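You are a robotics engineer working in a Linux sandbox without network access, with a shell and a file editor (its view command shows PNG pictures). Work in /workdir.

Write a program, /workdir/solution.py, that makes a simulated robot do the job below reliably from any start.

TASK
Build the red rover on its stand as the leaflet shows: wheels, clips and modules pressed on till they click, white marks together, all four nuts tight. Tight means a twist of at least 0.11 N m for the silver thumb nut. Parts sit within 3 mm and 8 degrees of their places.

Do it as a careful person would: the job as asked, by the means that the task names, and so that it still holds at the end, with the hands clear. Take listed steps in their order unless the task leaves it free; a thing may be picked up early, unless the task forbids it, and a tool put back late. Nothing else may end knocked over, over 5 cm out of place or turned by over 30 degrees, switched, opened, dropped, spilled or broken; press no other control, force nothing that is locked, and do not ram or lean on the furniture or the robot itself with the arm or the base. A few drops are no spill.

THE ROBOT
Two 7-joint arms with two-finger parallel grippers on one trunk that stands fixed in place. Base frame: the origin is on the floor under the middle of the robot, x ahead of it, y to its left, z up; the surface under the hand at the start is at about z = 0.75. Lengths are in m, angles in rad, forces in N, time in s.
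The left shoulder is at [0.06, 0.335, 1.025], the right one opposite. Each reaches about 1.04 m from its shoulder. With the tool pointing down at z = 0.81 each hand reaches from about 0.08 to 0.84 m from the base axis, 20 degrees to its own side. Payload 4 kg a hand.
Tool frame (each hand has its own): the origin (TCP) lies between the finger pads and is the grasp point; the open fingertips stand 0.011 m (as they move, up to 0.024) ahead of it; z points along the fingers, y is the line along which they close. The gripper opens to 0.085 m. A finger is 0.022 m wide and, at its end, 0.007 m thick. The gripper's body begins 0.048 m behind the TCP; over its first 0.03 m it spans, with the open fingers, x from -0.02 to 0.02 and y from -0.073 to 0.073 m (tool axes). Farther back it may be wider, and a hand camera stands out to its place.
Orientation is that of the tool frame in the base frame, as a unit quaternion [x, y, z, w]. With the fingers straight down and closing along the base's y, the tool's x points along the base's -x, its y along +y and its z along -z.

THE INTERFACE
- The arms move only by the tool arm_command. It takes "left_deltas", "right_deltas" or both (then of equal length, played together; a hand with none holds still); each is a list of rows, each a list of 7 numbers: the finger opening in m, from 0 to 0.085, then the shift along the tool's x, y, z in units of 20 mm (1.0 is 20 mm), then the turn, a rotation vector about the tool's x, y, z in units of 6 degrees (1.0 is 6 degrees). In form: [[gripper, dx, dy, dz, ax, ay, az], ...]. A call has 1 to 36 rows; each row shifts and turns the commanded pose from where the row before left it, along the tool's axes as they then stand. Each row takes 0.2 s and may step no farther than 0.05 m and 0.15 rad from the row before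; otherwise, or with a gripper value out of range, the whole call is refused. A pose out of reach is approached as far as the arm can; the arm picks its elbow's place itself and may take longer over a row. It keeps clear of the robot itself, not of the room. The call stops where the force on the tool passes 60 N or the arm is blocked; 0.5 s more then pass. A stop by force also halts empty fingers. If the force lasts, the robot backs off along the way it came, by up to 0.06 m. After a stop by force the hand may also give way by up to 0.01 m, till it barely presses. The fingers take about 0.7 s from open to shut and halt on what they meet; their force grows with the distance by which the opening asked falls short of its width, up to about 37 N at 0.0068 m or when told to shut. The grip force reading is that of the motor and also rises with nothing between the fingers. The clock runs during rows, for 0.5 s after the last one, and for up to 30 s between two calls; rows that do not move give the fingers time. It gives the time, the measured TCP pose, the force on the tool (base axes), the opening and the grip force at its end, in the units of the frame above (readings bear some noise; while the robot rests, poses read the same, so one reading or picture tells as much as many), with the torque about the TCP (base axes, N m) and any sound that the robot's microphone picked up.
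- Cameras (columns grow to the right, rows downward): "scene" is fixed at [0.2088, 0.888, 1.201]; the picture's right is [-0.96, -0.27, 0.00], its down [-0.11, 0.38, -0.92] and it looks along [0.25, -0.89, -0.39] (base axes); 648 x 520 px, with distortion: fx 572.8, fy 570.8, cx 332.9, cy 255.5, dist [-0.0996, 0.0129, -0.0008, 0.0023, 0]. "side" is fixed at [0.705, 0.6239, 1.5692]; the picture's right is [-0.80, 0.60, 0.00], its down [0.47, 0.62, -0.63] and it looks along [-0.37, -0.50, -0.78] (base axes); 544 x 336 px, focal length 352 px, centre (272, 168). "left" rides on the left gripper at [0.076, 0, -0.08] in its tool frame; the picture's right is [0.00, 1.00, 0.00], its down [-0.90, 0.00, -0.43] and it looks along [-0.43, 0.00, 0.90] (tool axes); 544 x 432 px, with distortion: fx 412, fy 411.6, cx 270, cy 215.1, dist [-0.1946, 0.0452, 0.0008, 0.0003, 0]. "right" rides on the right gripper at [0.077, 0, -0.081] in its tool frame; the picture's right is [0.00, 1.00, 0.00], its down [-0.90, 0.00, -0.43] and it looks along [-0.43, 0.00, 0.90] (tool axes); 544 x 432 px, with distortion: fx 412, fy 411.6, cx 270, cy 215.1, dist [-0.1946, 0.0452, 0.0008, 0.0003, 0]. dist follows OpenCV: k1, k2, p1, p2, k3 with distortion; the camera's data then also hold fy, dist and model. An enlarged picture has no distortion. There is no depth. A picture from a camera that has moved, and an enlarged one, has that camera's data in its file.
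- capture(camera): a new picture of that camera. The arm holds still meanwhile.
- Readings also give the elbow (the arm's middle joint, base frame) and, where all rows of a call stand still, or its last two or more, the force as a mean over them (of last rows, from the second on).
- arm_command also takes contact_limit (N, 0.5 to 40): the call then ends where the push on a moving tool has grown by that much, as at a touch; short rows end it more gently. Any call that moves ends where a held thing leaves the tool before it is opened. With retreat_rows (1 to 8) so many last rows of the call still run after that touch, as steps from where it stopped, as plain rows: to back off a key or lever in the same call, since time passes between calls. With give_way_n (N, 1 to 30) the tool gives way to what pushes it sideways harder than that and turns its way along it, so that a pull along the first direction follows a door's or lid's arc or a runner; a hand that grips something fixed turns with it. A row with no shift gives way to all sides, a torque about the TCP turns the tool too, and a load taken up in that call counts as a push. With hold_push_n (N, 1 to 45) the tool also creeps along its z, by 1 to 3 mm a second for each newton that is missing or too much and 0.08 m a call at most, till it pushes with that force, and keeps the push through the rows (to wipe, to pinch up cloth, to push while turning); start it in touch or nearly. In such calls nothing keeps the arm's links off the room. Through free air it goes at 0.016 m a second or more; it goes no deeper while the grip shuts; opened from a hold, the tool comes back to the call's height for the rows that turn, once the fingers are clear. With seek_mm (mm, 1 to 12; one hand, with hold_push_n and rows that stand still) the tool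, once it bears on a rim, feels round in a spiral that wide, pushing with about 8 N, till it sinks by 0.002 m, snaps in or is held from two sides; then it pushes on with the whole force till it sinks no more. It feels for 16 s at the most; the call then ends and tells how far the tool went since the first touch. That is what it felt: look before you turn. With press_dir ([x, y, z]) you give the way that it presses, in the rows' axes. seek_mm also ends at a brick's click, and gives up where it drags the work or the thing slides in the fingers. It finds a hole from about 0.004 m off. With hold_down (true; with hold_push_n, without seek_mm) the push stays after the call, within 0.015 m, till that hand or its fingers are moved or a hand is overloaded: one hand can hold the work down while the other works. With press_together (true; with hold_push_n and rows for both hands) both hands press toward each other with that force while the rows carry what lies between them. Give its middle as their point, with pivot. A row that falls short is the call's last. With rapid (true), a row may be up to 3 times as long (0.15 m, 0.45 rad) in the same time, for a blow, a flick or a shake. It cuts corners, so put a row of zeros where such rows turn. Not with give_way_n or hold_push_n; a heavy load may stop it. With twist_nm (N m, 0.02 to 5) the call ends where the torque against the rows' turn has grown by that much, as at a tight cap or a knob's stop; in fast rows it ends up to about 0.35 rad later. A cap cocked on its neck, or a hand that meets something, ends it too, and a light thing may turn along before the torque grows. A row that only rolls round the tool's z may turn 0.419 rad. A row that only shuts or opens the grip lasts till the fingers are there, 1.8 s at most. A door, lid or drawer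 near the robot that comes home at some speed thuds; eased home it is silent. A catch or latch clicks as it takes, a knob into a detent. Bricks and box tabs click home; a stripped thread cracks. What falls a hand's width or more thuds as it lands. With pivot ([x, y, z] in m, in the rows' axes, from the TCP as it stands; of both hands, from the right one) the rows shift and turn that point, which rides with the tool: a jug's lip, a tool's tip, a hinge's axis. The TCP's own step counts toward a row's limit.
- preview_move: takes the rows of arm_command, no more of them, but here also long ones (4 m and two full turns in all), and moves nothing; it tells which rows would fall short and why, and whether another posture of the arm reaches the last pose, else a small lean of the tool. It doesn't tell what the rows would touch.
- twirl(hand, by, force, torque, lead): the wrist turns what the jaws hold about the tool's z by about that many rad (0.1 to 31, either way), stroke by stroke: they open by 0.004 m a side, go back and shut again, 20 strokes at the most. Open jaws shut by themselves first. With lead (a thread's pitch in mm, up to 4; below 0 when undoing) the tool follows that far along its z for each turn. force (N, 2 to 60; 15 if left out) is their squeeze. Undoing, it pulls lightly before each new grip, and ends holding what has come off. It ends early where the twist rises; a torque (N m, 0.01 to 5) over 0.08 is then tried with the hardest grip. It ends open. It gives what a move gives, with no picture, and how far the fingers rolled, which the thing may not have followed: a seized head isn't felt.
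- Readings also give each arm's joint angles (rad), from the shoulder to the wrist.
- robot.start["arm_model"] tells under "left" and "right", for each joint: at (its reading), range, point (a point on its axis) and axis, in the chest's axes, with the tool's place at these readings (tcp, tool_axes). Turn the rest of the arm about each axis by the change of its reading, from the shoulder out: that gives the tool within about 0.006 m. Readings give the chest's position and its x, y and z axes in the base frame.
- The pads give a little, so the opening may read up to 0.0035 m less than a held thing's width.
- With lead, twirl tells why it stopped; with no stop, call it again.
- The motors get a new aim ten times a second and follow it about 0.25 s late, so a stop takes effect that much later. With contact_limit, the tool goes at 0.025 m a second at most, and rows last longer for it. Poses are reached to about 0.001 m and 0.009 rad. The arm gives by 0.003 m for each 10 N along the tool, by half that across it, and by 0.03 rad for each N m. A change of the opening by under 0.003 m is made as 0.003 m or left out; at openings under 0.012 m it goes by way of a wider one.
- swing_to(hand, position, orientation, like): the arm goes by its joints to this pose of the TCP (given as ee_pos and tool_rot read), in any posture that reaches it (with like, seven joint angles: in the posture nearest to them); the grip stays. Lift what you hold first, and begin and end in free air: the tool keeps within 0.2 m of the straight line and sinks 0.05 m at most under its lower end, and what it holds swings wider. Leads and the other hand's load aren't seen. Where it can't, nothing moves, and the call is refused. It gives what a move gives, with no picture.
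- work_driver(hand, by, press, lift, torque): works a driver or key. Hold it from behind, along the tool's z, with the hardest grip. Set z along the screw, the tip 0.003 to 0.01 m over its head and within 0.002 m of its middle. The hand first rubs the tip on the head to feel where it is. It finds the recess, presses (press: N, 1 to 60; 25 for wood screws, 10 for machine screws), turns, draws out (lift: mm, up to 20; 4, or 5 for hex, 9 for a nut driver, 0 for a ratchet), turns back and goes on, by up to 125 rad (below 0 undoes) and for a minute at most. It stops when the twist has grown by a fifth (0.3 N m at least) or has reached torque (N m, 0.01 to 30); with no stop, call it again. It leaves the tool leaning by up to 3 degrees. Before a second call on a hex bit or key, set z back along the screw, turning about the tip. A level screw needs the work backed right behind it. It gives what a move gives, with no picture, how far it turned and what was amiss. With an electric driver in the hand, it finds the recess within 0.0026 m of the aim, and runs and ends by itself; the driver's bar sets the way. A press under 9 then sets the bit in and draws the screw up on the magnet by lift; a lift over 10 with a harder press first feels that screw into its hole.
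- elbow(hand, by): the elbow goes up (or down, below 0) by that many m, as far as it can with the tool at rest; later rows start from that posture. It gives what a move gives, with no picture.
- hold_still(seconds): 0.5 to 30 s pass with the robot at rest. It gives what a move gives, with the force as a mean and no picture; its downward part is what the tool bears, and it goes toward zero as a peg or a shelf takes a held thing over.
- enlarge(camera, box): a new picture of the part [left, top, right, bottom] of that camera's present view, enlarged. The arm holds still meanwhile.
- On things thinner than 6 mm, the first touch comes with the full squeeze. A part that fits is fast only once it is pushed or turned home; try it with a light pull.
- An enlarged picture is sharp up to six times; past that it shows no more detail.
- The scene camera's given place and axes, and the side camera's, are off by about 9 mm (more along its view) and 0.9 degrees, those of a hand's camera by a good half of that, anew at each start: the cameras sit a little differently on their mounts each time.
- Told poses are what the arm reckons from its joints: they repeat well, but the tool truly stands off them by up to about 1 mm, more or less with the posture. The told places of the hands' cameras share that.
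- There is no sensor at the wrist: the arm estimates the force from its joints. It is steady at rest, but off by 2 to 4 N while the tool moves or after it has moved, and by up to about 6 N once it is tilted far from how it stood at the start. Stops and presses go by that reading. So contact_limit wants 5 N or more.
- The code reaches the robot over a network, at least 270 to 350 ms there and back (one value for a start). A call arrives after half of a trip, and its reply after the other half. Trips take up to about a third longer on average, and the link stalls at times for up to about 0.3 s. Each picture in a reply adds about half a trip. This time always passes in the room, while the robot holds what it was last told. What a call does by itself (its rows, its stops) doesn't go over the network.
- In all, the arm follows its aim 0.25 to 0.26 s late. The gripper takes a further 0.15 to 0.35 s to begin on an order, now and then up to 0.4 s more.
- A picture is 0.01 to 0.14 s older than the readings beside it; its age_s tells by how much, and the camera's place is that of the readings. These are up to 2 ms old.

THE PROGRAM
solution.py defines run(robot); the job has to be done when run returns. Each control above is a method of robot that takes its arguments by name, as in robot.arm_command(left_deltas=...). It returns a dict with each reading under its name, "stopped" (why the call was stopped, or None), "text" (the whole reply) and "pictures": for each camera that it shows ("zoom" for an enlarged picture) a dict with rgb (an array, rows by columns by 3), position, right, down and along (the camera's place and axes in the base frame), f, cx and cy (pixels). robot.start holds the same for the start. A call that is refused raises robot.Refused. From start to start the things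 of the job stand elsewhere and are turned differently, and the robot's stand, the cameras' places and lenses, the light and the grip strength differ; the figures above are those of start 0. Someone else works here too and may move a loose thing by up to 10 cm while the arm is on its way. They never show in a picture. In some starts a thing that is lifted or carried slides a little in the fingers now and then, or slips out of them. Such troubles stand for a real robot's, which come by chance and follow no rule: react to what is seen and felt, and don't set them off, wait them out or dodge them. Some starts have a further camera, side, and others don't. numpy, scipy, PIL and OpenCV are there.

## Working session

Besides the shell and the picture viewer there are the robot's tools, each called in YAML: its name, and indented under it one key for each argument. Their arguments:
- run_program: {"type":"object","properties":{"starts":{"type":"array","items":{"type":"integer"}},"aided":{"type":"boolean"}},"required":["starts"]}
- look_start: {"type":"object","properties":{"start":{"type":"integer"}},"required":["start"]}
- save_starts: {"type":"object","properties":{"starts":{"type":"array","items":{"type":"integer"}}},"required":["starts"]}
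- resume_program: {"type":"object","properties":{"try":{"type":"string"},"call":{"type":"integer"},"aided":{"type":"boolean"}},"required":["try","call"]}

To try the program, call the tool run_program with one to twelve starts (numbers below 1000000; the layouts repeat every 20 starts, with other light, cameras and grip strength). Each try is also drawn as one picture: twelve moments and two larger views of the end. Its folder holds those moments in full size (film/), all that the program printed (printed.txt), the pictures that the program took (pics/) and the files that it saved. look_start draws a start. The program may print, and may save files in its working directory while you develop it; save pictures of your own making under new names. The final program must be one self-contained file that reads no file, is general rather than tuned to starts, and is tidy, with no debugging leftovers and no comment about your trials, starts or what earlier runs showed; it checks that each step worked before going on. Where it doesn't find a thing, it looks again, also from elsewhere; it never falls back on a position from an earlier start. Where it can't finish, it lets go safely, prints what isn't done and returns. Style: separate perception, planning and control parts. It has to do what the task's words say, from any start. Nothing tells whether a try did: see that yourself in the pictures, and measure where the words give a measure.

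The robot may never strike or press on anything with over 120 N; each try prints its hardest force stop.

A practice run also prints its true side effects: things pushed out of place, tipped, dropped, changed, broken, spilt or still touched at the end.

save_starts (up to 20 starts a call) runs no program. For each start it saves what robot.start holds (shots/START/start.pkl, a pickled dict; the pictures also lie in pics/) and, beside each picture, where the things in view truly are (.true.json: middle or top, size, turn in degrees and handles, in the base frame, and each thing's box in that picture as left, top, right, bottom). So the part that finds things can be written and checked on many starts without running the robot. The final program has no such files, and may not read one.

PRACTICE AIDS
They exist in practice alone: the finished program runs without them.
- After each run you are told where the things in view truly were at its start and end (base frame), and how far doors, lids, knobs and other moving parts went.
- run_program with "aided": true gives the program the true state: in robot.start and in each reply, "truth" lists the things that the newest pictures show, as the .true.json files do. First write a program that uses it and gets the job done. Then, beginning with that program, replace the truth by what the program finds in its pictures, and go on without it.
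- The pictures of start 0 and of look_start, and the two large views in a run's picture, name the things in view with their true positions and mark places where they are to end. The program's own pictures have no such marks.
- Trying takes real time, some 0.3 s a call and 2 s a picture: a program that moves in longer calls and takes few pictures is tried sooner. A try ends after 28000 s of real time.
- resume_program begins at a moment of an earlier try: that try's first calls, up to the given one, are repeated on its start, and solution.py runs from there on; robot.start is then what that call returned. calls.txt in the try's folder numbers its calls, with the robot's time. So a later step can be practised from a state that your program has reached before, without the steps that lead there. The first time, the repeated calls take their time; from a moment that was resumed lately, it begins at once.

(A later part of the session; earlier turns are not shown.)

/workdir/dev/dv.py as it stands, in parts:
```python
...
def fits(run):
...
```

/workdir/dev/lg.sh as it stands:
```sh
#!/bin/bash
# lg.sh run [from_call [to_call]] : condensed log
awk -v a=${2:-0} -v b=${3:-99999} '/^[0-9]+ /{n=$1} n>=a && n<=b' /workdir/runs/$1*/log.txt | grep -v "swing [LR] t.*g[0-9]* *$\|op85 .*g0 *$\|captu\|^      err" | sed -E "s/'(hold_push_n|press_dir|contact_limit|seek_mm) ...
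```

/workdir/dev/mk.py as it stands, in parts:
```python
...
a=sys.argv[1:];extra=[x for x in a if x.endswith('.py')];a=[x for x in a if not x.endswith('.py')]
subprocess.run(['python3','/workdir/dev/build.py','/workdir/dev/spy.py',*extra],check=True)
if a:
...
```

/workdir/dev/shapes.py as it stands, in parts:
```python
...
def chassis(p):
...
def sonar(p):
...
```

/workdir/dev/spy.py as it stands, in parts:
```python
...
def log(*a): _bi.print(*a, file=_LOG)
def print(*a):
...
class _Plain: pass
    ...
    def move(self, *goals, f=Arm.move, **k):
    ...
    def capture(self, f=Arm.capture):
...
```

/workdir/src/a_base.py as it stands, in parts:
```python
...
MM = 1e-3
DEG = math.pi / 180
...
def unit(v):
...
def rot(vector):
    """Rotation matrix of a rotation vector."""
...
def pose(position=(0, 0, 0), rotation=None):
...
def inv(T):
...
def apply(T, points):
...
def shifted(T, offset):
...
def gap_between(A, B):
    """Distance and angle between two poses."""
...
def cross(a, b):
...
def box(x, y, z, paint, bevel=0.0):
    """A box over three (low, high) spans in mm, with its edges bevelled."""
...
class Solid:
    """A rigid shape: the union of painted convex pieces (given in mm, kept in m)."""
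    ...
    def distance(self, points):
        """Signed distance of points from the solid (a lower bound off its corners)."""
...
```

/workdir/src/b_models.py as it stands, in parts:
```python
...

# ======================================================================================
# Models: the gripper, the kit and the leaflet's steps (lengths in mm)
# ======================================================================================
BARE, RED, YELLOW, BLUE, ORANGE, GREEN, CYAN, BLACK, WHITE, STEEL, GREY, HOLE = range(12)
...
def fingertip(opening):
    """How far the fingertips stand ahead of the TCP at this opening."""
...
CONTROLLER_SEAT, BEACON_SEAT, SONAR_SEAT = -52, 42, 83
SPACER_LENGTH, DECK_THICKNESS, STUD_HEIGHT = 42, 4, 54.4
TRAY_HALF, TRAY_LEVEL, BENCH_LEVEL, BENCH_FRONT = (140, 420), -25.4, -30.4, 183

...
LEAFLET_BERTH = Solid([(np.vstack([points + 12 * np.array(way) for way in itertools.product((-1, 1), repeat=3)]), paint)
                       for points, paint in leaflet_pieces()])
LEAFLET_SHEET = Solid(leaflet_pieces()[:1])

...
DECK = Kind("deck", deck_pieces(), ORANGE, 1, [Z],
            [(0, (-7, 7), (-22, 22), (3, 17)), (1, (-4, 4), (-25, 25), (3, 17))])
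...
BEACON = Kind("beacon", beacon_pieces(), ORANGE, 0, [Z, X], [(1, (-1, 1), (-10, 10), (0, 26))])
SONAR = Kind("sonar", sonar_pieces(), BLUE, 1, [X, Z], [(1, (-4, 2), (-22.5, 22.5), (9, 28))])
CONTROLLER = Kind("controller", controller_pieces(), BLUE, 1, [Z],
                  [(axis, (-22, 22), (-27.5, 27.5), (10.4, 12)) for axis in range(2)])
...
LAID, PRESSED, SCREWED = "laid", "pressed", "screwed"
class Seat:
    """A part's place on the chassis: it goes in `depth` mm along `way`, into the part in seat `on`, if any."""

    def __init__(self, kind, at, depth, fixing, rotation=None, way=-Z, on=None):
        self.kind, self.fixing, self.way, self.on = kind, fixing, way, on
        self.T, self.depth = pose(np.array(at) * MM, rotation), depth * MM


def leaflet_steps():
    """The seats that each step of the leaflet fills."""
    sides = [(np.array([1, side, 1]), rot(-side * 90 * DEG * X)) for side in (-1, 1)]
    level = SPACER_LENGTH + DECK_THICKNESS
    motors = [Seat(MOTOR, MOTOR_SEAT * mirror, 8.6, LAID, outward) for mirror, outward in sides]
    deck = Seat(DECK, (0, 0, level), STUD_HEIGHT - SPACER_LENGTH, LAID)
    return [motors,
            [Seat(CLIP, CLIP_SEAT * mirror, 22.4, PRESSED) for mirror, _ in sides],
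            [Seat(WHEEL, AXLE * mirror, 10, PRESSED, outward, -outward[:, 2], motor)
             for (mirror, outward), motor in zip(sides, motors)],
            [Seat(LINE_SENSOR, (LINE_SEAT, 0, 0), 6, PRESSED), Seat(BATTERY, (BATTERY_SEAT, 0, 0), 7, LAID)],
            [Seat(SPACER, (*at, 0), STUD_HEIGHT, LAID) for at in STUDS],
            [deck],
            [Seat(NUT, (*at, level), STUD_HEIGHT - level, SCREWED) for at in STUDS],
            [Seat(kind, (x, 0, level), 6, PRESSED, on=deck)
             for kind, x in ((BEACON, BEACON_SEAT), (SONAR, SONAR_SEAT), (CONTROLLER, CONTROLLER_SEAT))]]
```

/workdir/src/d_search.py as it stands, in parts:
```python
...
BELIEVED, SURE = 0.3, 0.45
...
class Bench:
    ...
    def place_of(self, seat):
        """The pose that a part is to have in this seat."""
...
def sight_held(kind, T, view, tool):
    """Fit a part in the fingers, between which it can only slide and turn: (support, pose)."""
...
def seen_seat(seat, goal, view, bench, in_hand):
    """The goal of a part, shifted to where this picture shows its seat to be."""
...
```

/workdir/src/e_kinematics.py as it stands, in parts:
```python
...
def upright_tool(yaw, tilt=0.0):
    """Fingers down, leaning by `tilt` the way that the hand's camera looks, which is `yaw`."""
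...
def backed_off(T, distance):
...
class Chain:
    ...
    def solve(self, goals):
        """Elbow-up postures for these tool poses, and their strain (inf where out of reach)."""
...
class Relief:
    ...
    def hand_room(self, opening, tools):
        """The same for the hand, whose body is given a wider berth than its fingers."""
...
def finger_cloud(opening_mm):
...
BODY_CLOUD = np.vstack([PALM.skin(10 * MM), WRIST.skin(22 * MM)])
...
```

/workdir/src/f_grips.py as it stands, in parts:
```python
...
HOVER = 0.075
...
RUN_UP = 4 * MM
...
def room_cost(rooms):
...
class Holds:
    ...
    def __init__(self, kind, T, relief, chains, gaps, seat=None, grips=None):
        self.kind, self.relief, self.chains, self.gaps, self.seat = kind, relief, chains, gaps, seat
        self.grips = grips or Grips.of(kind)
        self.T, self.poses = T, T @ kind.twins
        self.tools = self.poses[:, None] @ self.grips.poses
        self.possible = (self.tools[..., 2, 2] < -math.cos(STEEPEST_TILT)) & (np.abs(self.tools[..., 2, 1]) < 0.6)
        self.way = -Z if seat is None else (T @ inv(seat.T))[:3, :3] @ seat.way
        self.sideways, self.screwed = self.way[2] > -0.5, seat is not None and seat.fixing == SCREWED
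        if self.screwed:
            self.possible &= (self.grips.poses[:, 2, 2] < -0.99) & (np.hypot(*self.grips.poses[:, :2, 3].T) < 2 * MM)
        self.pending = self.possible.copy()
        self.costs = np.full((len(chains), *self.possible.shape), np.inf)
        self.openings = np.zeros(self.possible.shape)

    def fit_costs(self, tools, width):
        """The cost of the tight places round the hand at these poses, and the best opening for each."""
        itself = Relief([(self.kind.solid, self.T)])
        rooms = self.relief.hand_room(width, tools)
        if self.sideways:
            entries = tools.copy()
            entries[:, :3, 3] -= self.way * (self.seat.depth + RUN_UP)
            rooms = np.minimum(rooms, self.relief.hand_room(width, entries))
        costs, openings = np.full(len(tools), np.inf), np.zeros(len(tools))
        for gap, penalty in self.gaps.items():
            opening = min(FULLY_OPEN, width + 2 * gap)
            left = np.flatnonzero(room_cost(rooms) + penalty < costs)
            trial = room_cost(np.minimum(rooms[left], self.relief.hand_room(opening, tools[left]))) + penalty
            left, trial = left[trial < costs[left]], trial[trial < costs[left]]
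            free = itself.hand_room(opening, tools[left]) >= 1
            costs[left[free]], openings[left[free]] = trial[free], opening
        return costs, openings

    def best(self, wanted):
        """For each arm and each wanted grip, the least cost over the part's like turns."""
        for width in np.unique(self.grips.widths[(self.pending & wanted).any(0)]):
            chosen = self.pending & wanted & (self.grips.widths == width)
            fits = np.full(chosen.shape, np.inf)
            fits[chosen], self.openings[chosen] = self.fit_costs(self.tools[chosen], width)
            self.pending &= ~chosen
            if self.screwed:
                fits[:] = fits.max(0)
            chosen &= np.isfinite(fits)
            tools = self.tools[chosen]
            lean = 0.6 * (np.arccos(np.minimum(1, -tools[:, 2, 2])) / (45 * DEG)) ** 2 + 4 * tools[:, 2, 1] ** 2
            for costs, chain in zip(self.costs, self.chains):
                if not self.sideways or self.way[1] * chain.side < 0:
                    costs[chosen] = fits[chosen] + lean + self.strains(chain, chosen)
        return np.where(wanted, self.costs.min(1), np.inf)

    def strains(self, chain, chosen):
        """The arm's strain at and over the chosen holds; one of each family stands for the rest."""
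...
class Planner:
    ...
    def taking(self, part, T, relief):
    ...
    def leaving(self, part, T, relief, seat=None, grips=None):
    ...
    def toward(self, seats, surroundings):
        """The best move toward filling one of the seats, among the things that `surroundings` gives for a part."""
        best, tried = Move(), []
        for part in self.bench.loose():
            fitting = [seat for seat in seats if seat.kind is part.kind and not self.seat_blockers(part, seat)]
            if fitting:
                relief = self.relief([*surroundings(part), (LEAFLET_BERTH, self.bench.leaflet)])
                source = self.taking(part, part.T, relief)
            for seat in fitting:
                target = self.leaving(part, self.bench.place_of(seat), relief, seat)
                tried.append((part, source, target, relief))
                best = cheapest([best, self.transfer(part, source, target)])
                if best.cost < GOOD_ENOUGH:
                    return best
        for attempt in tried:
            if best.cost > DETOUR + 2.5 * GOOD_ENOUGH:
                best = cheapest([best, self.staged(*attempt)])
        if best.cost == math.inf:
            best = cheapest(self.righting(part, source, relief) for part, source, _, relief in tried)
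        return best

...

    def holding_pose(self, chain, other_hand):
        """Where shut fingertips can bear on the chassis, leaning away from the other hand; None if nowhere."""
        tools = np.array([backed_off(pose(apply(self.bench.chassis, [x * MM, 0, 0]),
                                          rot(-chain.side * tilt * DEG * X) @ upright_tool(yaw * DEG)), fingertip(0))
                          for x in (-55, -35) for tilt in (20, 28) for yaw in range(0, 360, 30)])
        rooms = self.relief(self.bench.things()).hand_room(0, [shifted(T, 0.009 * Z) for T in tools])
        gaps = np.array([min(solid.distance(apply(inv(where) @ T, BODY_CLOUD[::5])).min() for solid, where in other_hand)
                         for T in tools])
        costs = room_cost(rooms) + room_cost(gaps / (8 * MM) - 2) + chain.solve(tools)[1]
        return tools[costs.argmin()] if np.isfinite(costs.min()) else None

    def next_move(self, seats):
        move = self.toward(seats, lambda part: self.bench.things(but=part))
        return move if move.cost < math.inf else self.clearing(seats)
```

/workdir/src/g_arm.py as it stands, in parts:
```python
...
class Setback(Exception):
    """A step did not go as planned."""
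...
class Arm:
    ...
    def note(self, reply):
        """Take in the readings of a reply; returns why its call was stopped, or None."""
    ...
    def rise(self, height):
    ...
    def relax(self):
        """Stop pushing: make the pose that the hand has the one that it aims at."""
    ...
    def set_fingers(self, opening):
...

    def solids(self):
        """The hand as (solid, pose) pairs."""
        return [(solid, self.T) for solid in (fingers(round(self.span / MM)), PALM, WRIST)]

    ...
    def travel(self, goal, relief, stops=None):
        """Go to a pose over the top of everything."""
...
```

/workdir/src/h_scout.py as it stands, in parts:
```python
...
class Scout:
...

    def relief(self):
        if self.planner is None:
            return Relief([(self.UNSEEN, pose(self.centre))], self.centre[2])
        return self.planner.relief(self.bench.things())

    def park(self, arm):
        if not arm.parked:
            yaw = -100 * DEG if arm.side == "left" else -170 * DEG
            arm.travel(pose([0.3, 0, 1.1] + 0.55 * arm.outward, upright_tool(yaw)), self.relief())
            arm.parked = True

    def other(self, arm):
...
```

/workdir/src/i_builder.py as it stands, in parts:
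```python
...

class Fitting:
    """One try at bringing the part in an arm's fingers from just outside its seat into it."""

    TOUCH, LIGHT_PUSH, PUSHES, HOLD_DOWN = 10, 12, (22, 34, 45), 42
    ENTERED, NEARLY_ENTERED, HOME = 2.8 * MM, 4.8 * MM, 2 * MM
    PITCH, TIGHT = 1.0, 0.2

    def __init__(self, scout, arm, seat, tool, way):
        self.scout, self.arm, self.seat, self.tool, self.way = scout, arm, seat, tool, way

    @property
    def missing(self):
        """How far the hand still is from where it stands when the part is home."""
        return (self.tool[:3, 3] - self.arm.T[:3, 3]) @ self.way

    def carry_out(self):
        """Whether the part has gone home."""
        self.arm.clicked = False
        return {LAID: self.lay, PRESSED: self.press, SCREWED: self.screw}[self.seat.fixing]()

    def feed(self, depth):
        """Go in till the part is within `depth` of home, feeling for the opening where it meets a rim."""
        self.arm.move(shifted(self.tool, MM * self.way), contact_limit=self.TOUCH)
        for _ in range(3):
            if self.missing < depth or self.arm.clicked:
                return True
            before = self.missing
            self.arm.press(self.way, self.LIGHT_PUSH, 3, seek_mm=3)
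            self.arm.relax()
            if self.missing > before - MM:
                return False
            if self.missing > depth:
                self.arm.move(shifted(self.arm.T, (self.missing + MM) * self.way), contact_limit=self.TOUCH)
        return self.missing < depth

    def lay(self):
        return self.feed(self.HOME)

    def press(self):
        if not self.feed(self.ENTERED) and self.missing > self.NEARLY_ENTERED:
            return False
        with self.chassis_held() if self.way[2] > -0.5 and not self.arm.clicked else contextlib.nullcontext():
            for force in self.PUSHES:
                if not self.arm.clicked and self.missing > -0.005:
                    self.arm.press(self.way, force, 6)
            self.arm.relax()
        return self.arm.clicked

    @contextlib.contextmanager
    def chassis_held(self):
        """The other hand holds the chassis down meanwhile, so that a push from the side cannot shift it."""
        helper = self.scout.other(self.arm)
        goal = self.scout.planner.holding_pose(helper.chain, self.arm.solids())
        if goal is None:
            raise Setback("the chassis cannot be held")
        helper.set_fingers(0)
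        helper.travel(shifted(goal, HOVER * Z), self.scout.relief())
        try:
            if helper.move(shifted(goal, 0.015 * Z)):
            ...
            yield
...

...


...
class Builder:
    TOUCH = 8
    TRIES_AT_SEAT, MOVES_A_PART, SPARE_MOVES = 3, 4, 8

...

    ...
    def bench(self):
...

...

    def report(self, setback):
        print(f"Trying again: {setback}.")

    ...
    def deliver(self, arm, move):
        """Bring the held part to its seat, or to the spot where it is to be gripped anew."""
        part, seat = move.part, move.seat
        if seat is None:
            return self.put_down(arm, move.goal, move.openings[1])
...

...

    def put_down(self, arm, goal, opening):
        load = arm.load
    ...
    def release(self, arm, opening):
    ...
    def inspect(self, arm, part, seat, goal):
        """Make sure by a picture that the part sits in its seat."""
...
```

View /workdir/view/a.png

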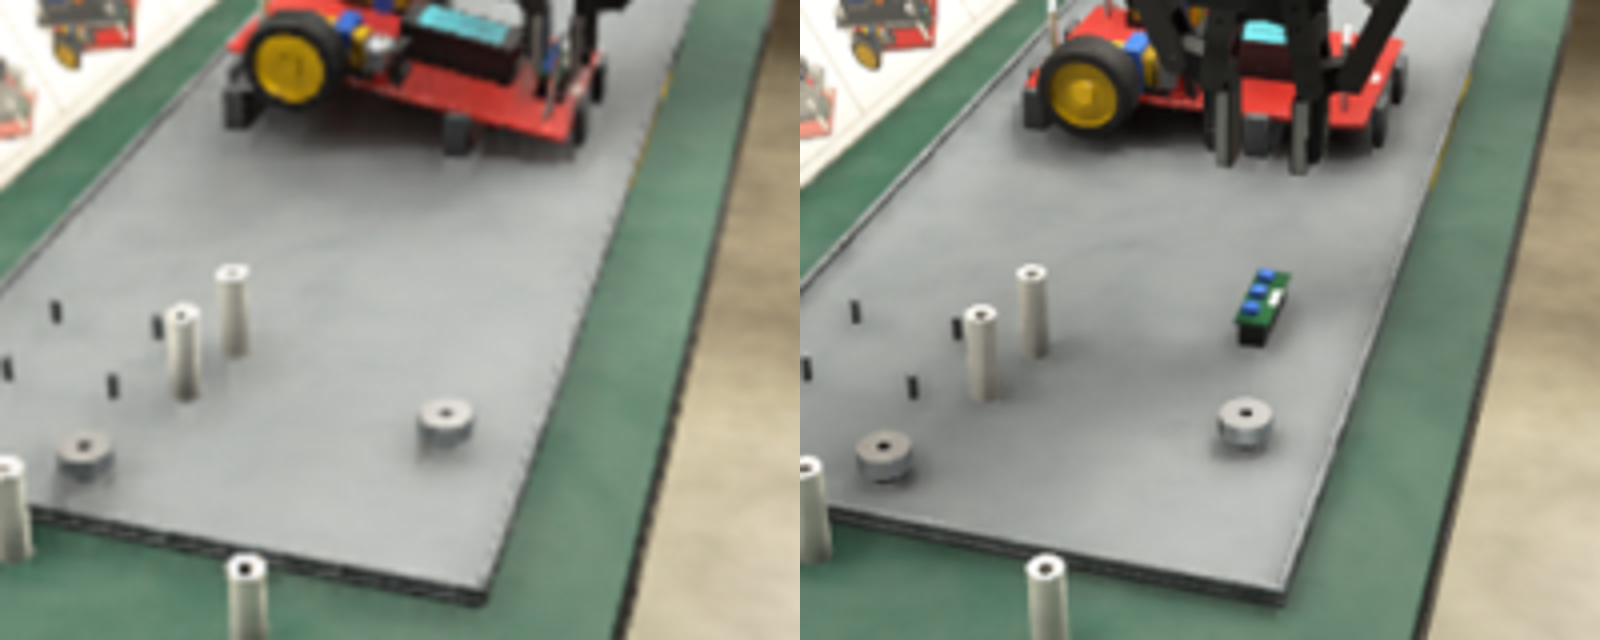

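```bash
cd /workdir
python3 - <<'E'
p='src/b_models.py';t=open(p).read()
t=t.replace('''    """A part's place on the chassis: it goes in `depth` mm along `way`, into the part in seat `on`, if any."""

    def __init__(self, kind, at, depth, fixing, rotation=None, way=-Z, on=None):
        self.kind, self.fixing, self.way, self.on = kind, fixing, way, on
        self.T, self.depth = pose(np.array(at) * MM, rotation), depth * MM
''','''    """A part's place on the chassis: it goes in `depth` mm along `way`, into the part in seat `on`, if any.

    A seat is `steadied` where a push on it would shift the stand or tip the chassis over the stand's front.
    """

    def __init__(self, kind, at, depth, fixing, rotation=None, way=-Z, on=None):
        self.kind, self.fixing, self.way, self.on = kind, fixing, way, on
        self.T, self.depth = pose(np.array(at) * MM, rotation), depth * MM
        self.sideways = way[2] > -0.5
        self.steadied = self.sideways or (at[0] > STAND_FRONT and fixing != SCREWED)
''')
t=t.replace("TRAY_HALF, TRAY_LEVEL, BENCH_LEVEL, BENCH_FRONT = (140, 420), -25.4, -30.4, 183","TRAY_HALF, TRAY_LEVEL, BENCH_LEVEL, BENCH_FRONT, STAND_FRONT = (140, 420), -25.4, -30.4, 183, 49")
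t=t.replace('''            [Seat(kind, (x, 0, level), 6, PRESSED, on=deck)
             for kind, x in ((BEACON, BEACON_SEAT), (SONAR, SONAR_SEAT), (CONTROLLER, CONTROLLER_SEAT))]]''','''            *([Seat(kind, (x, 0, level), 6, PRESSED, on=deck)]
              for kind, x in ((BEACON, BEACON_SEAT), (SONAR, SONAR_SEAT), (CONTROLLER, CONTROLLER_SEAT)))]''')
t=t.replace('''LEAFLET_SHEET = Solid''','''HELPER_BERTH = Solid([box((-200, -10), (-150, 150), (60, 400), BARE)])
LEAFLET_SHEET = Solid''')
open(p,'w').write(t)

p='src/f_grips.py';t=open(p).read()
t=t.replace('''        self.way = -Z if seat is None else (T @ inv(seat.T))[:3, :3] @ seat.way
        self.sideways, self.screwed = self.way[2] > -0.5, seat is not None and seat.fixing == SCREWED
''','''        self.screwed = seat is not None and seat.fixing == SCREWED
''')
t=t.replace('''        if self.sideways:
            entries = tools.copy()
            entries[:, :3, 3] -= self.way * (self.seat.depth + RUN_UP)
''','''        if self.seat is not None and self.seat.sideways:
            entries = tools.copy()
            entries[:, :3, 3] -= (self.T @ inv(self.seat.T))[:3, :3] @ self.seat.way * (self.seat.depth + RUN_UP)
''')
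t=t.replace('''                if not self.sideways or self.way[1] * chain.side < 0:
                    costs[chosen] = fits[chosen] + lean + self.strains(chain, chosen)
''','''                crossing = (self.seat is not None and self.seat.steadied) & (tools[:, 2 - 1, 2] * chain.side > 0.25)
                costs[chosen] = fits[chosen] + lean + np.where(crossing, np.inf, self.strains(chain, chosen))
'''.replace("2 - 1","1"))
t=t.replace('''            if fitting:
                relief = self.relief([*surroundings(part), (LEAFLET_BERTH, self.bench.leaflet)])
                source = self.taking(part, part.T, relief)
            for seat in fitting:
                target = self.leaving(part, self.bench.place_of(seat), relief, seat)
''','''            if fitting:
                things = [*surroundings(part), (LEAFLET_BERTH, self.bench.leaflet)]
                relief = self.relief(things)
                source = self.taking(part, part.T, relief)
            for seat in fitting:
                shared = seat.steadied and not seat.sideways
                target = self.leaving(part, self.bench.place_of(seat),
                                      self.relief([*things, (HELPER_BERTH, self.bench.chassis)]) if shared else relief, seat)
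''')
a=t.index("    def holding_pose(");b=t.index("    def next_move(")
t=t[:a]+'''    def holding_pose(self, chain, other_hand):
        """Where shut fingertips can bear on the rover's rear, leaning away from the other hand; None if nowhere."""
        decked = any(part.seat and part.kind is DECK for part in self.bench.parts)
        point = apply(self.bench.chassis, np.array([CONTROLLER_SEAT, 0, decked * (SPACER_LENGTH + DECK_THICKNESS)]) * MM)
        leans = [rot(tilt * DEG * cross(Z, unit([back, chain.side, 0]))) for tilt in (15, 27) for back in (0, 1, 3)]
        tools = np.array([backed_off(pose(point, lean @ upright_tool(yaw * DEG)), fingertip(0))
                          for lean in leans for yaw in range(0, 360, 30)])
        rooms = self.relief(self.bench.things()).hand_room(0, [shifted(T, 0.009 * Z) for T in tools])
        costs = room_cost(rooms) + np.maximum(chain.solve(tools)[1], chain.solve([shifted(T, HOVER * Z) for T in tools])[1])
        for index in np.flatnonzero(np.isfinite(costs)):
            cloud = apply(tools[index], np.vstack([BODY_CLOUD, finger_cloud(0)])[::9])
            cloud = np.vstack([cloud, cloud + HOVER * Z])
            gap = min(solid.distance(apply(inv(T), cloud)).min() for solid, T in other_hand)
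            costs[index] += room_cost(gap / (8 * MM) - 1)
        return tools[costs.argmin()] if np.isfinite(costs.min()) else None

'''+t[b:]
open(p,'w').write(t)

p='src/g_arm.py';t=open(p).read()
t=t.replace('''    def solids(self):
        """The hand as (solid, pose) pairs."""
        return [(solid, self.T) for solid''','''    def solids(self, T=None):
        """The hand as (solid, pose) pairs, as it stands or at T."""
        return [(solid, self.T if T is None else T) for solid''')
open(p,'w').write(t)

p='src/i_builder.py';t=open(p).read()
a=t.index("class Fitting:");b=t.index("# ======================================================================================\n# Control: building")
t=t[:a]+'''class Fitting:
    """Brings the part in an arm's fingers to its seat and makes it fast there."""

    TRIES = 3
    TOUCH, LIGHT_PUSH, PUSHES, HOLD_DOWN = 10, 12, (22, 34, 45), 40
    HOME, ENTERED, NEARLY_ENTERED, OVERRUN = 2 * MM, 2.8 * MM, 4.8 * MM, -5 * MM
    PITCH, TIGHT = 1.0, 0.2

    def __init__(self, scout, arm, seat, goal):
        self.scout, self.arm, self.helper, self.load = scout, arm, scout.other(arm), arm.load
        self.seat, self.goal = seat, goal
        self.way = scout.bench.chassis[:3, :3] @ seat.way

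    @property
    def tool(self):
        """Where the hand stands when the part is home."""
        return self.goal @ inv(self.load.T)

    @property
    def entry(self):
        return shifted(self.tool, -self.way * (RUN_UP + self.seat.depth))

    @property
    def missing(self):
        return (self.tool[:3, 3] - self.arm.T[:3, 3]) @ self.way

    def carry_out(self):
        arm, go_home = self.arm, {LAID: self.lay, PRESSED: self.press, SCREWED: self.screw}[self.seat.fixing]
        arm.travel(shifted(self.entry, 0.03 * Z), self.scout.relief())
        with self.chassis_held() if self.seat.steadied else contextlib.nullcontext():
            self.line_up()
            for _ in range(self.TRIES):
                self.line_up()
                arm.clicked = False
                if go_home():
                    return
                arm.move(shifted(arm.T, self.way * ((self.entry[:3, 3] - arm.T[:3, 3]) @ self.way)))
        raise Setback(f"the {self.seat.kind.name} would not go home")

    @contextlib.contextmanager
    def chassis_held(self):
        """The other hand holds the rover down on its stand meanwhile."""
        helper, hand = self.helper, self.arm.solids() + self.arm.solids(self.tool)
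        goal = self.scout.planner.holding_pose(helper.chain, hand)
        if goal is None:
            raise Setback("the rover cannot be held down")
        helper.set_fingers(0)
        helper.travel(shifted(goal, HOVER * Z), self.scout.relief(hand))
        try:
            if helper.move(shifted(goal, 0.015 * Z)):
                raise Setback("the rover cannot be held down")
            helper.move(shifted(goal, -3 * MM * Z), contact_limit=self.TOUCH)
            helper.press(unit(-Z - 0.35 * self.seat.sideways * self.way), self.HOLD_DOWN, 8, hold_down=True)
            yield
        finally:
            helper.relax()
            helper.rise(HOVER)
            self.scout.park(helper, hand)

    def line_up(self):
        """Look at the held part and at its seat, and bring the one before the other."""
        arm, load = self.arm, self.load
        view = arm.capture()
        score, T = sight_held(self.seat.kind, arm.T @ load.T, view, arm.T)
        if score < BELIEVED:
            raise Setback(f"the {self.seat.kind.name} has shifted in the fingers")
        load.T = inv(arm.T) @ T
        self.goal = seen_seat(self.seat, self.goal, view, self.scout.bench,
                              [(self.seat.kind.solid, T), *self.helper.solids()])
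        shift, angle = gap_between(arm.T, self.entry)
        if shift > 0.7 * MM or angle > 0.008:
            if arm.move(*([shifted(self.entry, 0.015 * Z)] if shift > 0.02 else []), self.entry):
                raise Setback(f"the {arm.side} arm was stopped before the seat")

    def feed(self, depth):
        """Go in till the part is within `depth` of home, feeling for the opening where it meets a rim."""
        self.arm.move(shifted(self.tool, MM * self.way), contact_limit=self.TOUCH)
        for _ in range(3):
            if self.missing < depth or self.arm.clicked:
                return True
            before = self.missing
            self.arm.press(self.way, self.LIGHT_PUSH, 3, seek_mm=3)
            self.arm.relax()
            if self.missing > before - MM:
                return False
            if self.missing > depth:
                self.arm.move(shifted(self.arm.T, (self.missing + MM) * self.way), contact_limit=self.TOUCH)
        return self.missing < depth

    def lay(self):
        return self.feed(self.HOME)

    def press(self):
        if self.feed(self.ENTERED) or self.missing < self.NEARLY_ENTERED:
            for force in self.PUSHES:
                if not self.arm.clicked and self.missing > self.OVERRUN:
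                    self.arm.press(self.way, force, 6)
            self.arm.relax()
        return self.arm.clicked

    def screw(self):
        arm = self.arm
        arm.move(shifted(self.tool, -self.way * (self.seat.depth - 4 * MM)), contact_limit=5)
        print("   nut missing", self.missing / MM)
        arm.load = None
        for _ in range(3):
            arm.note(arm.robot.twirl(hand=arm.side, by=31, force=15, torque=self.TIGHT, lead=self.PITCH))
            print("   nut missing", self.missing / MM)
            if "twist" in arm.reply["text"]:
                break
        arm.opening = arm.width
        arm.load = self.load
        return True


'''+t[b:]
a=t.index("        part, seat = move.part, move.seat\n        if seat is None:");b=t.index("    def put_down(")
t=t[:a]+'''        if move.seat is None:
            self.put_down(arm, move.goal, move.openings[1])
        else:
            fitting = Fitting(self.scout, arm, move.seat, move.goal)
            fitting.carry_out()
            self.release(arm, move.openings[1])
            self.inspect(arm, move.part, move.seat, fitting.goal)

'''+t[b:]
t=t.replace("TRIES_AT_SEAT, MOVES_A_PART, SPARE_MOVES = 3, 4, 8","MOVES_A_PART, SPARE_MOVES = 4, 8")
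open(p,'w').write(t)

p='src/h_scout.py';t=open(p).read()
t=t.replace("    def relief(self):","    def relief(self, extra=()):").replace("self.planner.relief(self.bench.things())","self.planner.relief([*self.bench.things(), *extra])")
t=t.replace("    def park(self, arm):","    def park(self, arm, extra=()):").replace("upright_tool(yaw)), self.relief())","upright_tool(yaw)), self.relief(extra))")
open(p,'w').write(t)

p='dev/spy.py';t=open(p).read()
a=t.index("    def carry_out(");b=t.index("    def report(")
t=t[:a]+'''    for name in ('lay', 'press', 'screw'):
        def home(self, f=getattr(Fitting, name)):
            r = f(self); log('   FIT', self.seat.kind.name, r, 'missing %.1f' % (self.missing / MM), 'off', (self.arm.T[:3, 3] - self.tool[:3, 3]) / MM); return r
        setattr(Fitting, name, home)
    def holding_pose(self, chain, hand, f=Planner.holding_pose):
        T = f(self, chain, hand)
        if T is not None: log('   holder z', T[:3, 2] * 10, 'x', T[:3, 0] * 10, 'gap %.0f' % (1e3 * min(s.distance(apply(inv(W) @ T, BODY_CLOUD)).min() for s, W in hand)))
        return T
    Planner.holding_pose = holding_pose
'''+t[b:]
open(p,'w').write(t)
E
sed -i 's/TRIES = 3/TRIES = 2/' src/i_builder.py; python3 dev/mk.py 015 261
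```

```text
2264 lines
```

resume_program:
  try: "015_start0"
  call: 261

```text
start 0: the program ran to its end; ended at 832 s after 62 calls; force stops 0; side effects: none; picture: runs/016_start0/film.png
truly, at the start (base frame, m): gear motor middle [0.303, 0.011, 0.77], turned 82.0 degrees; gear motor middle [0.539, 0.11, 0.775], turned -70.0 degrees; rover battery middle [0.465, 0.185, 0.766], turned 180.0 degrees; deck spacer middle [0.505, 0.408, 0.771], turned -57.0 degrees; deck spacer middle [0.396, 0.436, 0.771], turned -84.0 degrees; deck spacer middle [0.469, 0.256, 0.776], turned 40.0 degrees; deck spacer middle [0.478, 0.294, 0.776], turned 83.0 degrees; rover deck middle [0.557, -0.402, 0.777], turned 80.0 degrees; drive wheel middle [0.384, -0.17, 0.766], turned -70.0 degrees; drive wheel middle [0.441, 0.11, 0.766], turned 32.0 degrees; motor clip middle [0.317, -0.204, 0.766], turned -105.0 degrees; motor clip middle [0.316, -0.07, 0.766], turned -104.0 degrees; silver thumb nut middle [0.635, 0.33, 0.757], turned -138.0 degrees; silver thumb nut middle [0.496, 0.359, 0.762], turned -88.0 degrees; silver thumb nut middle [0.661, 0.243, 0.757], turned 122.0 degrees; silver thumb nut middle [0.359, 0.296, 0.762], turned -14.0 degrees
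truly, at the end (base frame, m): gear motor middle [0.494, -0.088, 0.792], turned -180.0 degrees; gear motor middle [0.495, 0.025, 0.792], turned -180.0 degrees; rover battery middle [0.439, -0.032, 0.792], turned 0.0 degrees; deck spacer middle [0.504, 0.418, 0.756], turned 10.0 degrees; deck spacer middle [0.396, 0.436, 0.771], turned -84.0 degrees; deck spacer middle [0.47, 0.255, 0.776], turned 40.0 degrees; deck spacer middle [0.479, 0.293, 0.776], turned 83.0 degrees; rover deck middle [0.558, -0.403, 0.777], turned 80.0 degrees; drive wheel middle [0.516, -0.108, 0.792], turned -9.0 degrees; drive wheel middle [0.516, 0.046, 0.791], turned 171.0 degrees; motor clip middle [0.497, 0.015, 0.795], turned 0.0 degrees; motor clip middle [0.497, -0.077, 0.795], turned -179.0 degrees; silver thumb nut middle [0.635, 0.33, 0.757], turned -138.0 degrees; silver thumb nut middle [0.497, 0.358, 0.762], turned -88.0 degrees; silver thumb nut middle [0.661, 0.243, 0.757], turned 122.0 degrees; silver thumb nut middle [0.36, 0.295, 0.762], turned -14.0 degrees
Trying again: the spacer has shifted in the fingers.
Trying again: the spacer is not where it was.
CRASH ast):
  File "solution.py", line 2257, in run
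    try: _run(SPY)
         ~~~~^^^^^
  File "solution.py", line 2147, in run
    builder.build()
    ~~~~~~~~~~~~~^^
  File "solution.py", line 2047, in build
    self.report(setback)
    ~~~~~~~~~~~^^^^^^^^^
  File "solution.py", line 2222, in report
    if self.fails >= FAILS: raise SystemExit
                            ^^^^^^^^^^^^^^^^
SystemExit
```

```bash
cd /workdir; dev/lg.sh 016 | grep -v "^Trace\|^ File\|~~\|\^\^" | sed -n 1,75p; grep captu runs/016_start0/log.txt | tr '\n' ' '
```

```text
=== line sensor seat [82. 0. 0.] R cost 2.3 w16 open[28. 21.] 0>0 from [374.4 204.2 755.1] to [378.1 -30.9 780.2] (1s)
 sight line sensor 0.64 [ 1.5 -0.9 -0.3 -0. 0.3 -2.3]
268 R x1 op28 d[0. 0. 0.] t696 p[374.3 204.1 863. ] F[ 1.3 -1.8 0.3] w28.1 g0 
269 R x1 op28 d[-0.9 1.5 25.4] t697 p[376.2 202.8 837.9] F[ 2.1 0.5 -0.6] w28.1 g0 
270 R x2 op28 d[ 0.6 -0.1 50.3] t700 p[375.4 203.5 786.9] F[-0.1 0.1 0.3] w28.1 g0 {contact_limit: 8.0} 
271 R x1 op0 d[0. 0. 0.] t701 p[375.2 203.5 787.4] F[-0.2 -0.1 0.6] w15.9 g37 
272 R x3 op0 d[ 0. 0.3 -100. ] t703 p[375.9 203.7 887.5] F[ 2.6 -1.2 -2.5] w15.9 g37 
274 R x1 op0 d[-0.2 0. 34.9] t707 p[377.9 -30.8 853. ] F[2.4 0.3 0.2] w15.9 g37 
 holder z [-2.5 -0.8 -9.7] x [ 8.3 4.9 -2.5] gap 35
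275 L x1 op0 d[0. 0. 0.] t710 p[ 298.8 550.5 1099.1] F[ 0.3 -2.6 -1.4] w0.0 g30 
277 L x2 op0 d[15.4 2.9 58.1] t715 p[516.4 -28.1 817. ] F[-0.9 -1.2 -1.5] w0.0 g29 
278 L x1 op0 d[ 4.7 1.2 16.5] t717 p[517.2 -28. 806. ] F[-0.6 -1.2 0.1] w0.0 g30 {contact_limit: 10.0} stopped in row 1: TOUCH 
279 L x8 op0 d[0. 0. 0.] t719 p[517.2 -28.1 805.5] F[-12.9 9. 40.3] w0.0 g27 {hold_push_n: 40.0, , 'hold_down': 1.0} 
 held line sensor 0.45 tool axes [-0.5 0. -0.6 0.7 -4.8 -1.3]
 seat [ 0.8 -0.2 0.6 0.3 -0.1 0.3]
282 R x2 op0 d[ 0.3 2. 30.4] t724 p[379.2 -30.7 822.4] F[1.9 0.4 1.1] w15.9 g36 
 held line sensor 0.45 tool axes [-0.2 0. -0.1 -0.1 -0.1 2.2]
 seat [-0.1 -0.3 0.1 -0.2 0. 0.5]
285 R x1 op0 d[ 0.3 -0.2 10.6] t728 p[379.4 -31.1 817.6] F[ 0.1 -0.1 0.1] w15.9 g37 {contact_limit: 10.0} stopped in row 1: TOUCH 
286 R x3 op0 d[0. 0. 0.] t738 p[378.1 -32.4 814.7] F[ 1.6 -1. -0.9] w15.9 g36 {hold_push_n: 12.0, , seek_mm: 3.0} stopped in row 3: SANK the right went: [-0.0012, -0.0012, -0.003]
288 R x6 op0 d[0. 0. 0.] t741 p[378.2 -32.6 814.1] F[-0.8 -6. 22.2] w15.9 g37 {hold_push_n: 22.0, } 
289 R x6 op0 d[0. 0. 0.] t743 p[378.7 -32.6 812.7] F[-2.7 -8.3 35.2] w15.9 g37 {hold_push_n: 34.0, } heard: snap
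 FIT line sensor True missing -0.1 off [-0.1 -2.1 -0.1]
292 L x2 op0 d[-18.3 -3. -72.7] t747 p[517.4 -27.8 880.8] F[-0.1 -1.5 -1.7] w0.0 g29 
294 R x1 op21 d[0. 0. 0.] t752 p[378.7 -32.7 812.8] F[ 0.8 -0.8 -0.9] w20.4 g0 
295 R x2 op21 d[ 1.3 3.2 -74.9] t754 p[378.6 -32.8 888.3] F[1.7 1.3 0.3] w20.4 g0 
## inspect (0.6038064244356874, 1.0) [ 0.5 -0.9 0.7 5. 2.4 1.3]
=== spacer seat [-86. -48. 0.] L cost 1.0 w13 open[25. 21.] 14^>15^ from [505.2 407.8 750.1] to [546.1 17.1 780.1] (3s)
 sight spacer 0.71 [ 0.4 -1.2 -0.3 -17.6 -7.9 4.3]
304 L x1 op25 d[0. 0. 0.] t780 p[504.3 408.4 864.3] F[-1.2 -3.5 -1.2] w25.2 g0 
305 L x1 op25 d[-5.8 0. 24.6] t781 p[504.3 408.5 838.9] F[-0.2 -2.3 -1.7] w25.2 g0 
306 L x2 op25 d[-12.5 0.3 48.3] t784 p[503.8 407.9 788.8] F[-0.1 -1.9 -1. ] w25.2 g0 {contact_limit: 8.0} 
307 L x1 op0 d[0. 0. 0.] t785 p[503.6 407.5 789. ] F[-0.3 -2.6 -0.8] w12.4 g37 
308 L x1 op0 d[ 7.8 0.1 -29. ] t786 p[504. 407.5 819. ] F[ 0.7 -3.4 -1.7] w12.4 g37 
 held spacer 0.22 tool axes [-0.1 -0.1 -0. -4. 1.1 -1. ]
 held spacer 0.38 tool axes [ -17.6 -0. -1.7 -0. -354.7 -0. ]
316 L x3 op0 d[-3.7 -0. 13.4] t808 p[504.5 406.3 815.3] F[ 0. -0.8 -1.1] w12.4 g37 
317 L x1 op0 d[-11.8 -0.1 16.9] t810 p[505. 406.2 795. ] F[-1. -1.3 1.2] w12.0 g37 {contact_limit: 6.0} 
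318 L x1 op25 d[0. 0. 0.] t811 p[504.6 405.9 794.6] F[-0.4 -1.1 -0.8] w25.2 g0 
319 L x2 op25 d[ 43.6 0.3 -61. ] t813 p[504.5 406.3 869.9] F[-0.2 -2.6 -2.1] w25.2 g0 
## Trying again: the spacer has shifted in the fingers.
=== spacer seat [-86. -48. 0.] L cost 1.0 w13 open[25. 21.] 15^>15^ from [506. 406.7 749.6] to [546.1 17.1 780.1] (3s)
 sight spacer 0.18 [ 0.7 1.5 0.1 -3.5 1.7 -0.6]
## Trying again: the spacer is not where it was.
 self.advance(seats)
 if self.pick(arm, move):
 raise Setback(f"the {part.kind.name} is not where it was")
<run_path>.Setback: the spacer is not where it was

During handling of the above exception, another exception occurred:

 try: _run(SPY)
 builder.build()
 self.report(setback)
 if self.fails >= FAILS: raise SystemExit
SystemExit

real 233 s, cpu 12 s
267 captu R pic1    281 captu R pic2    284 captu R pic3    298 captu R pic4    303 captu L pic5    311 captu L pic6    315 captu L pic7    323 captu L pic8    
```

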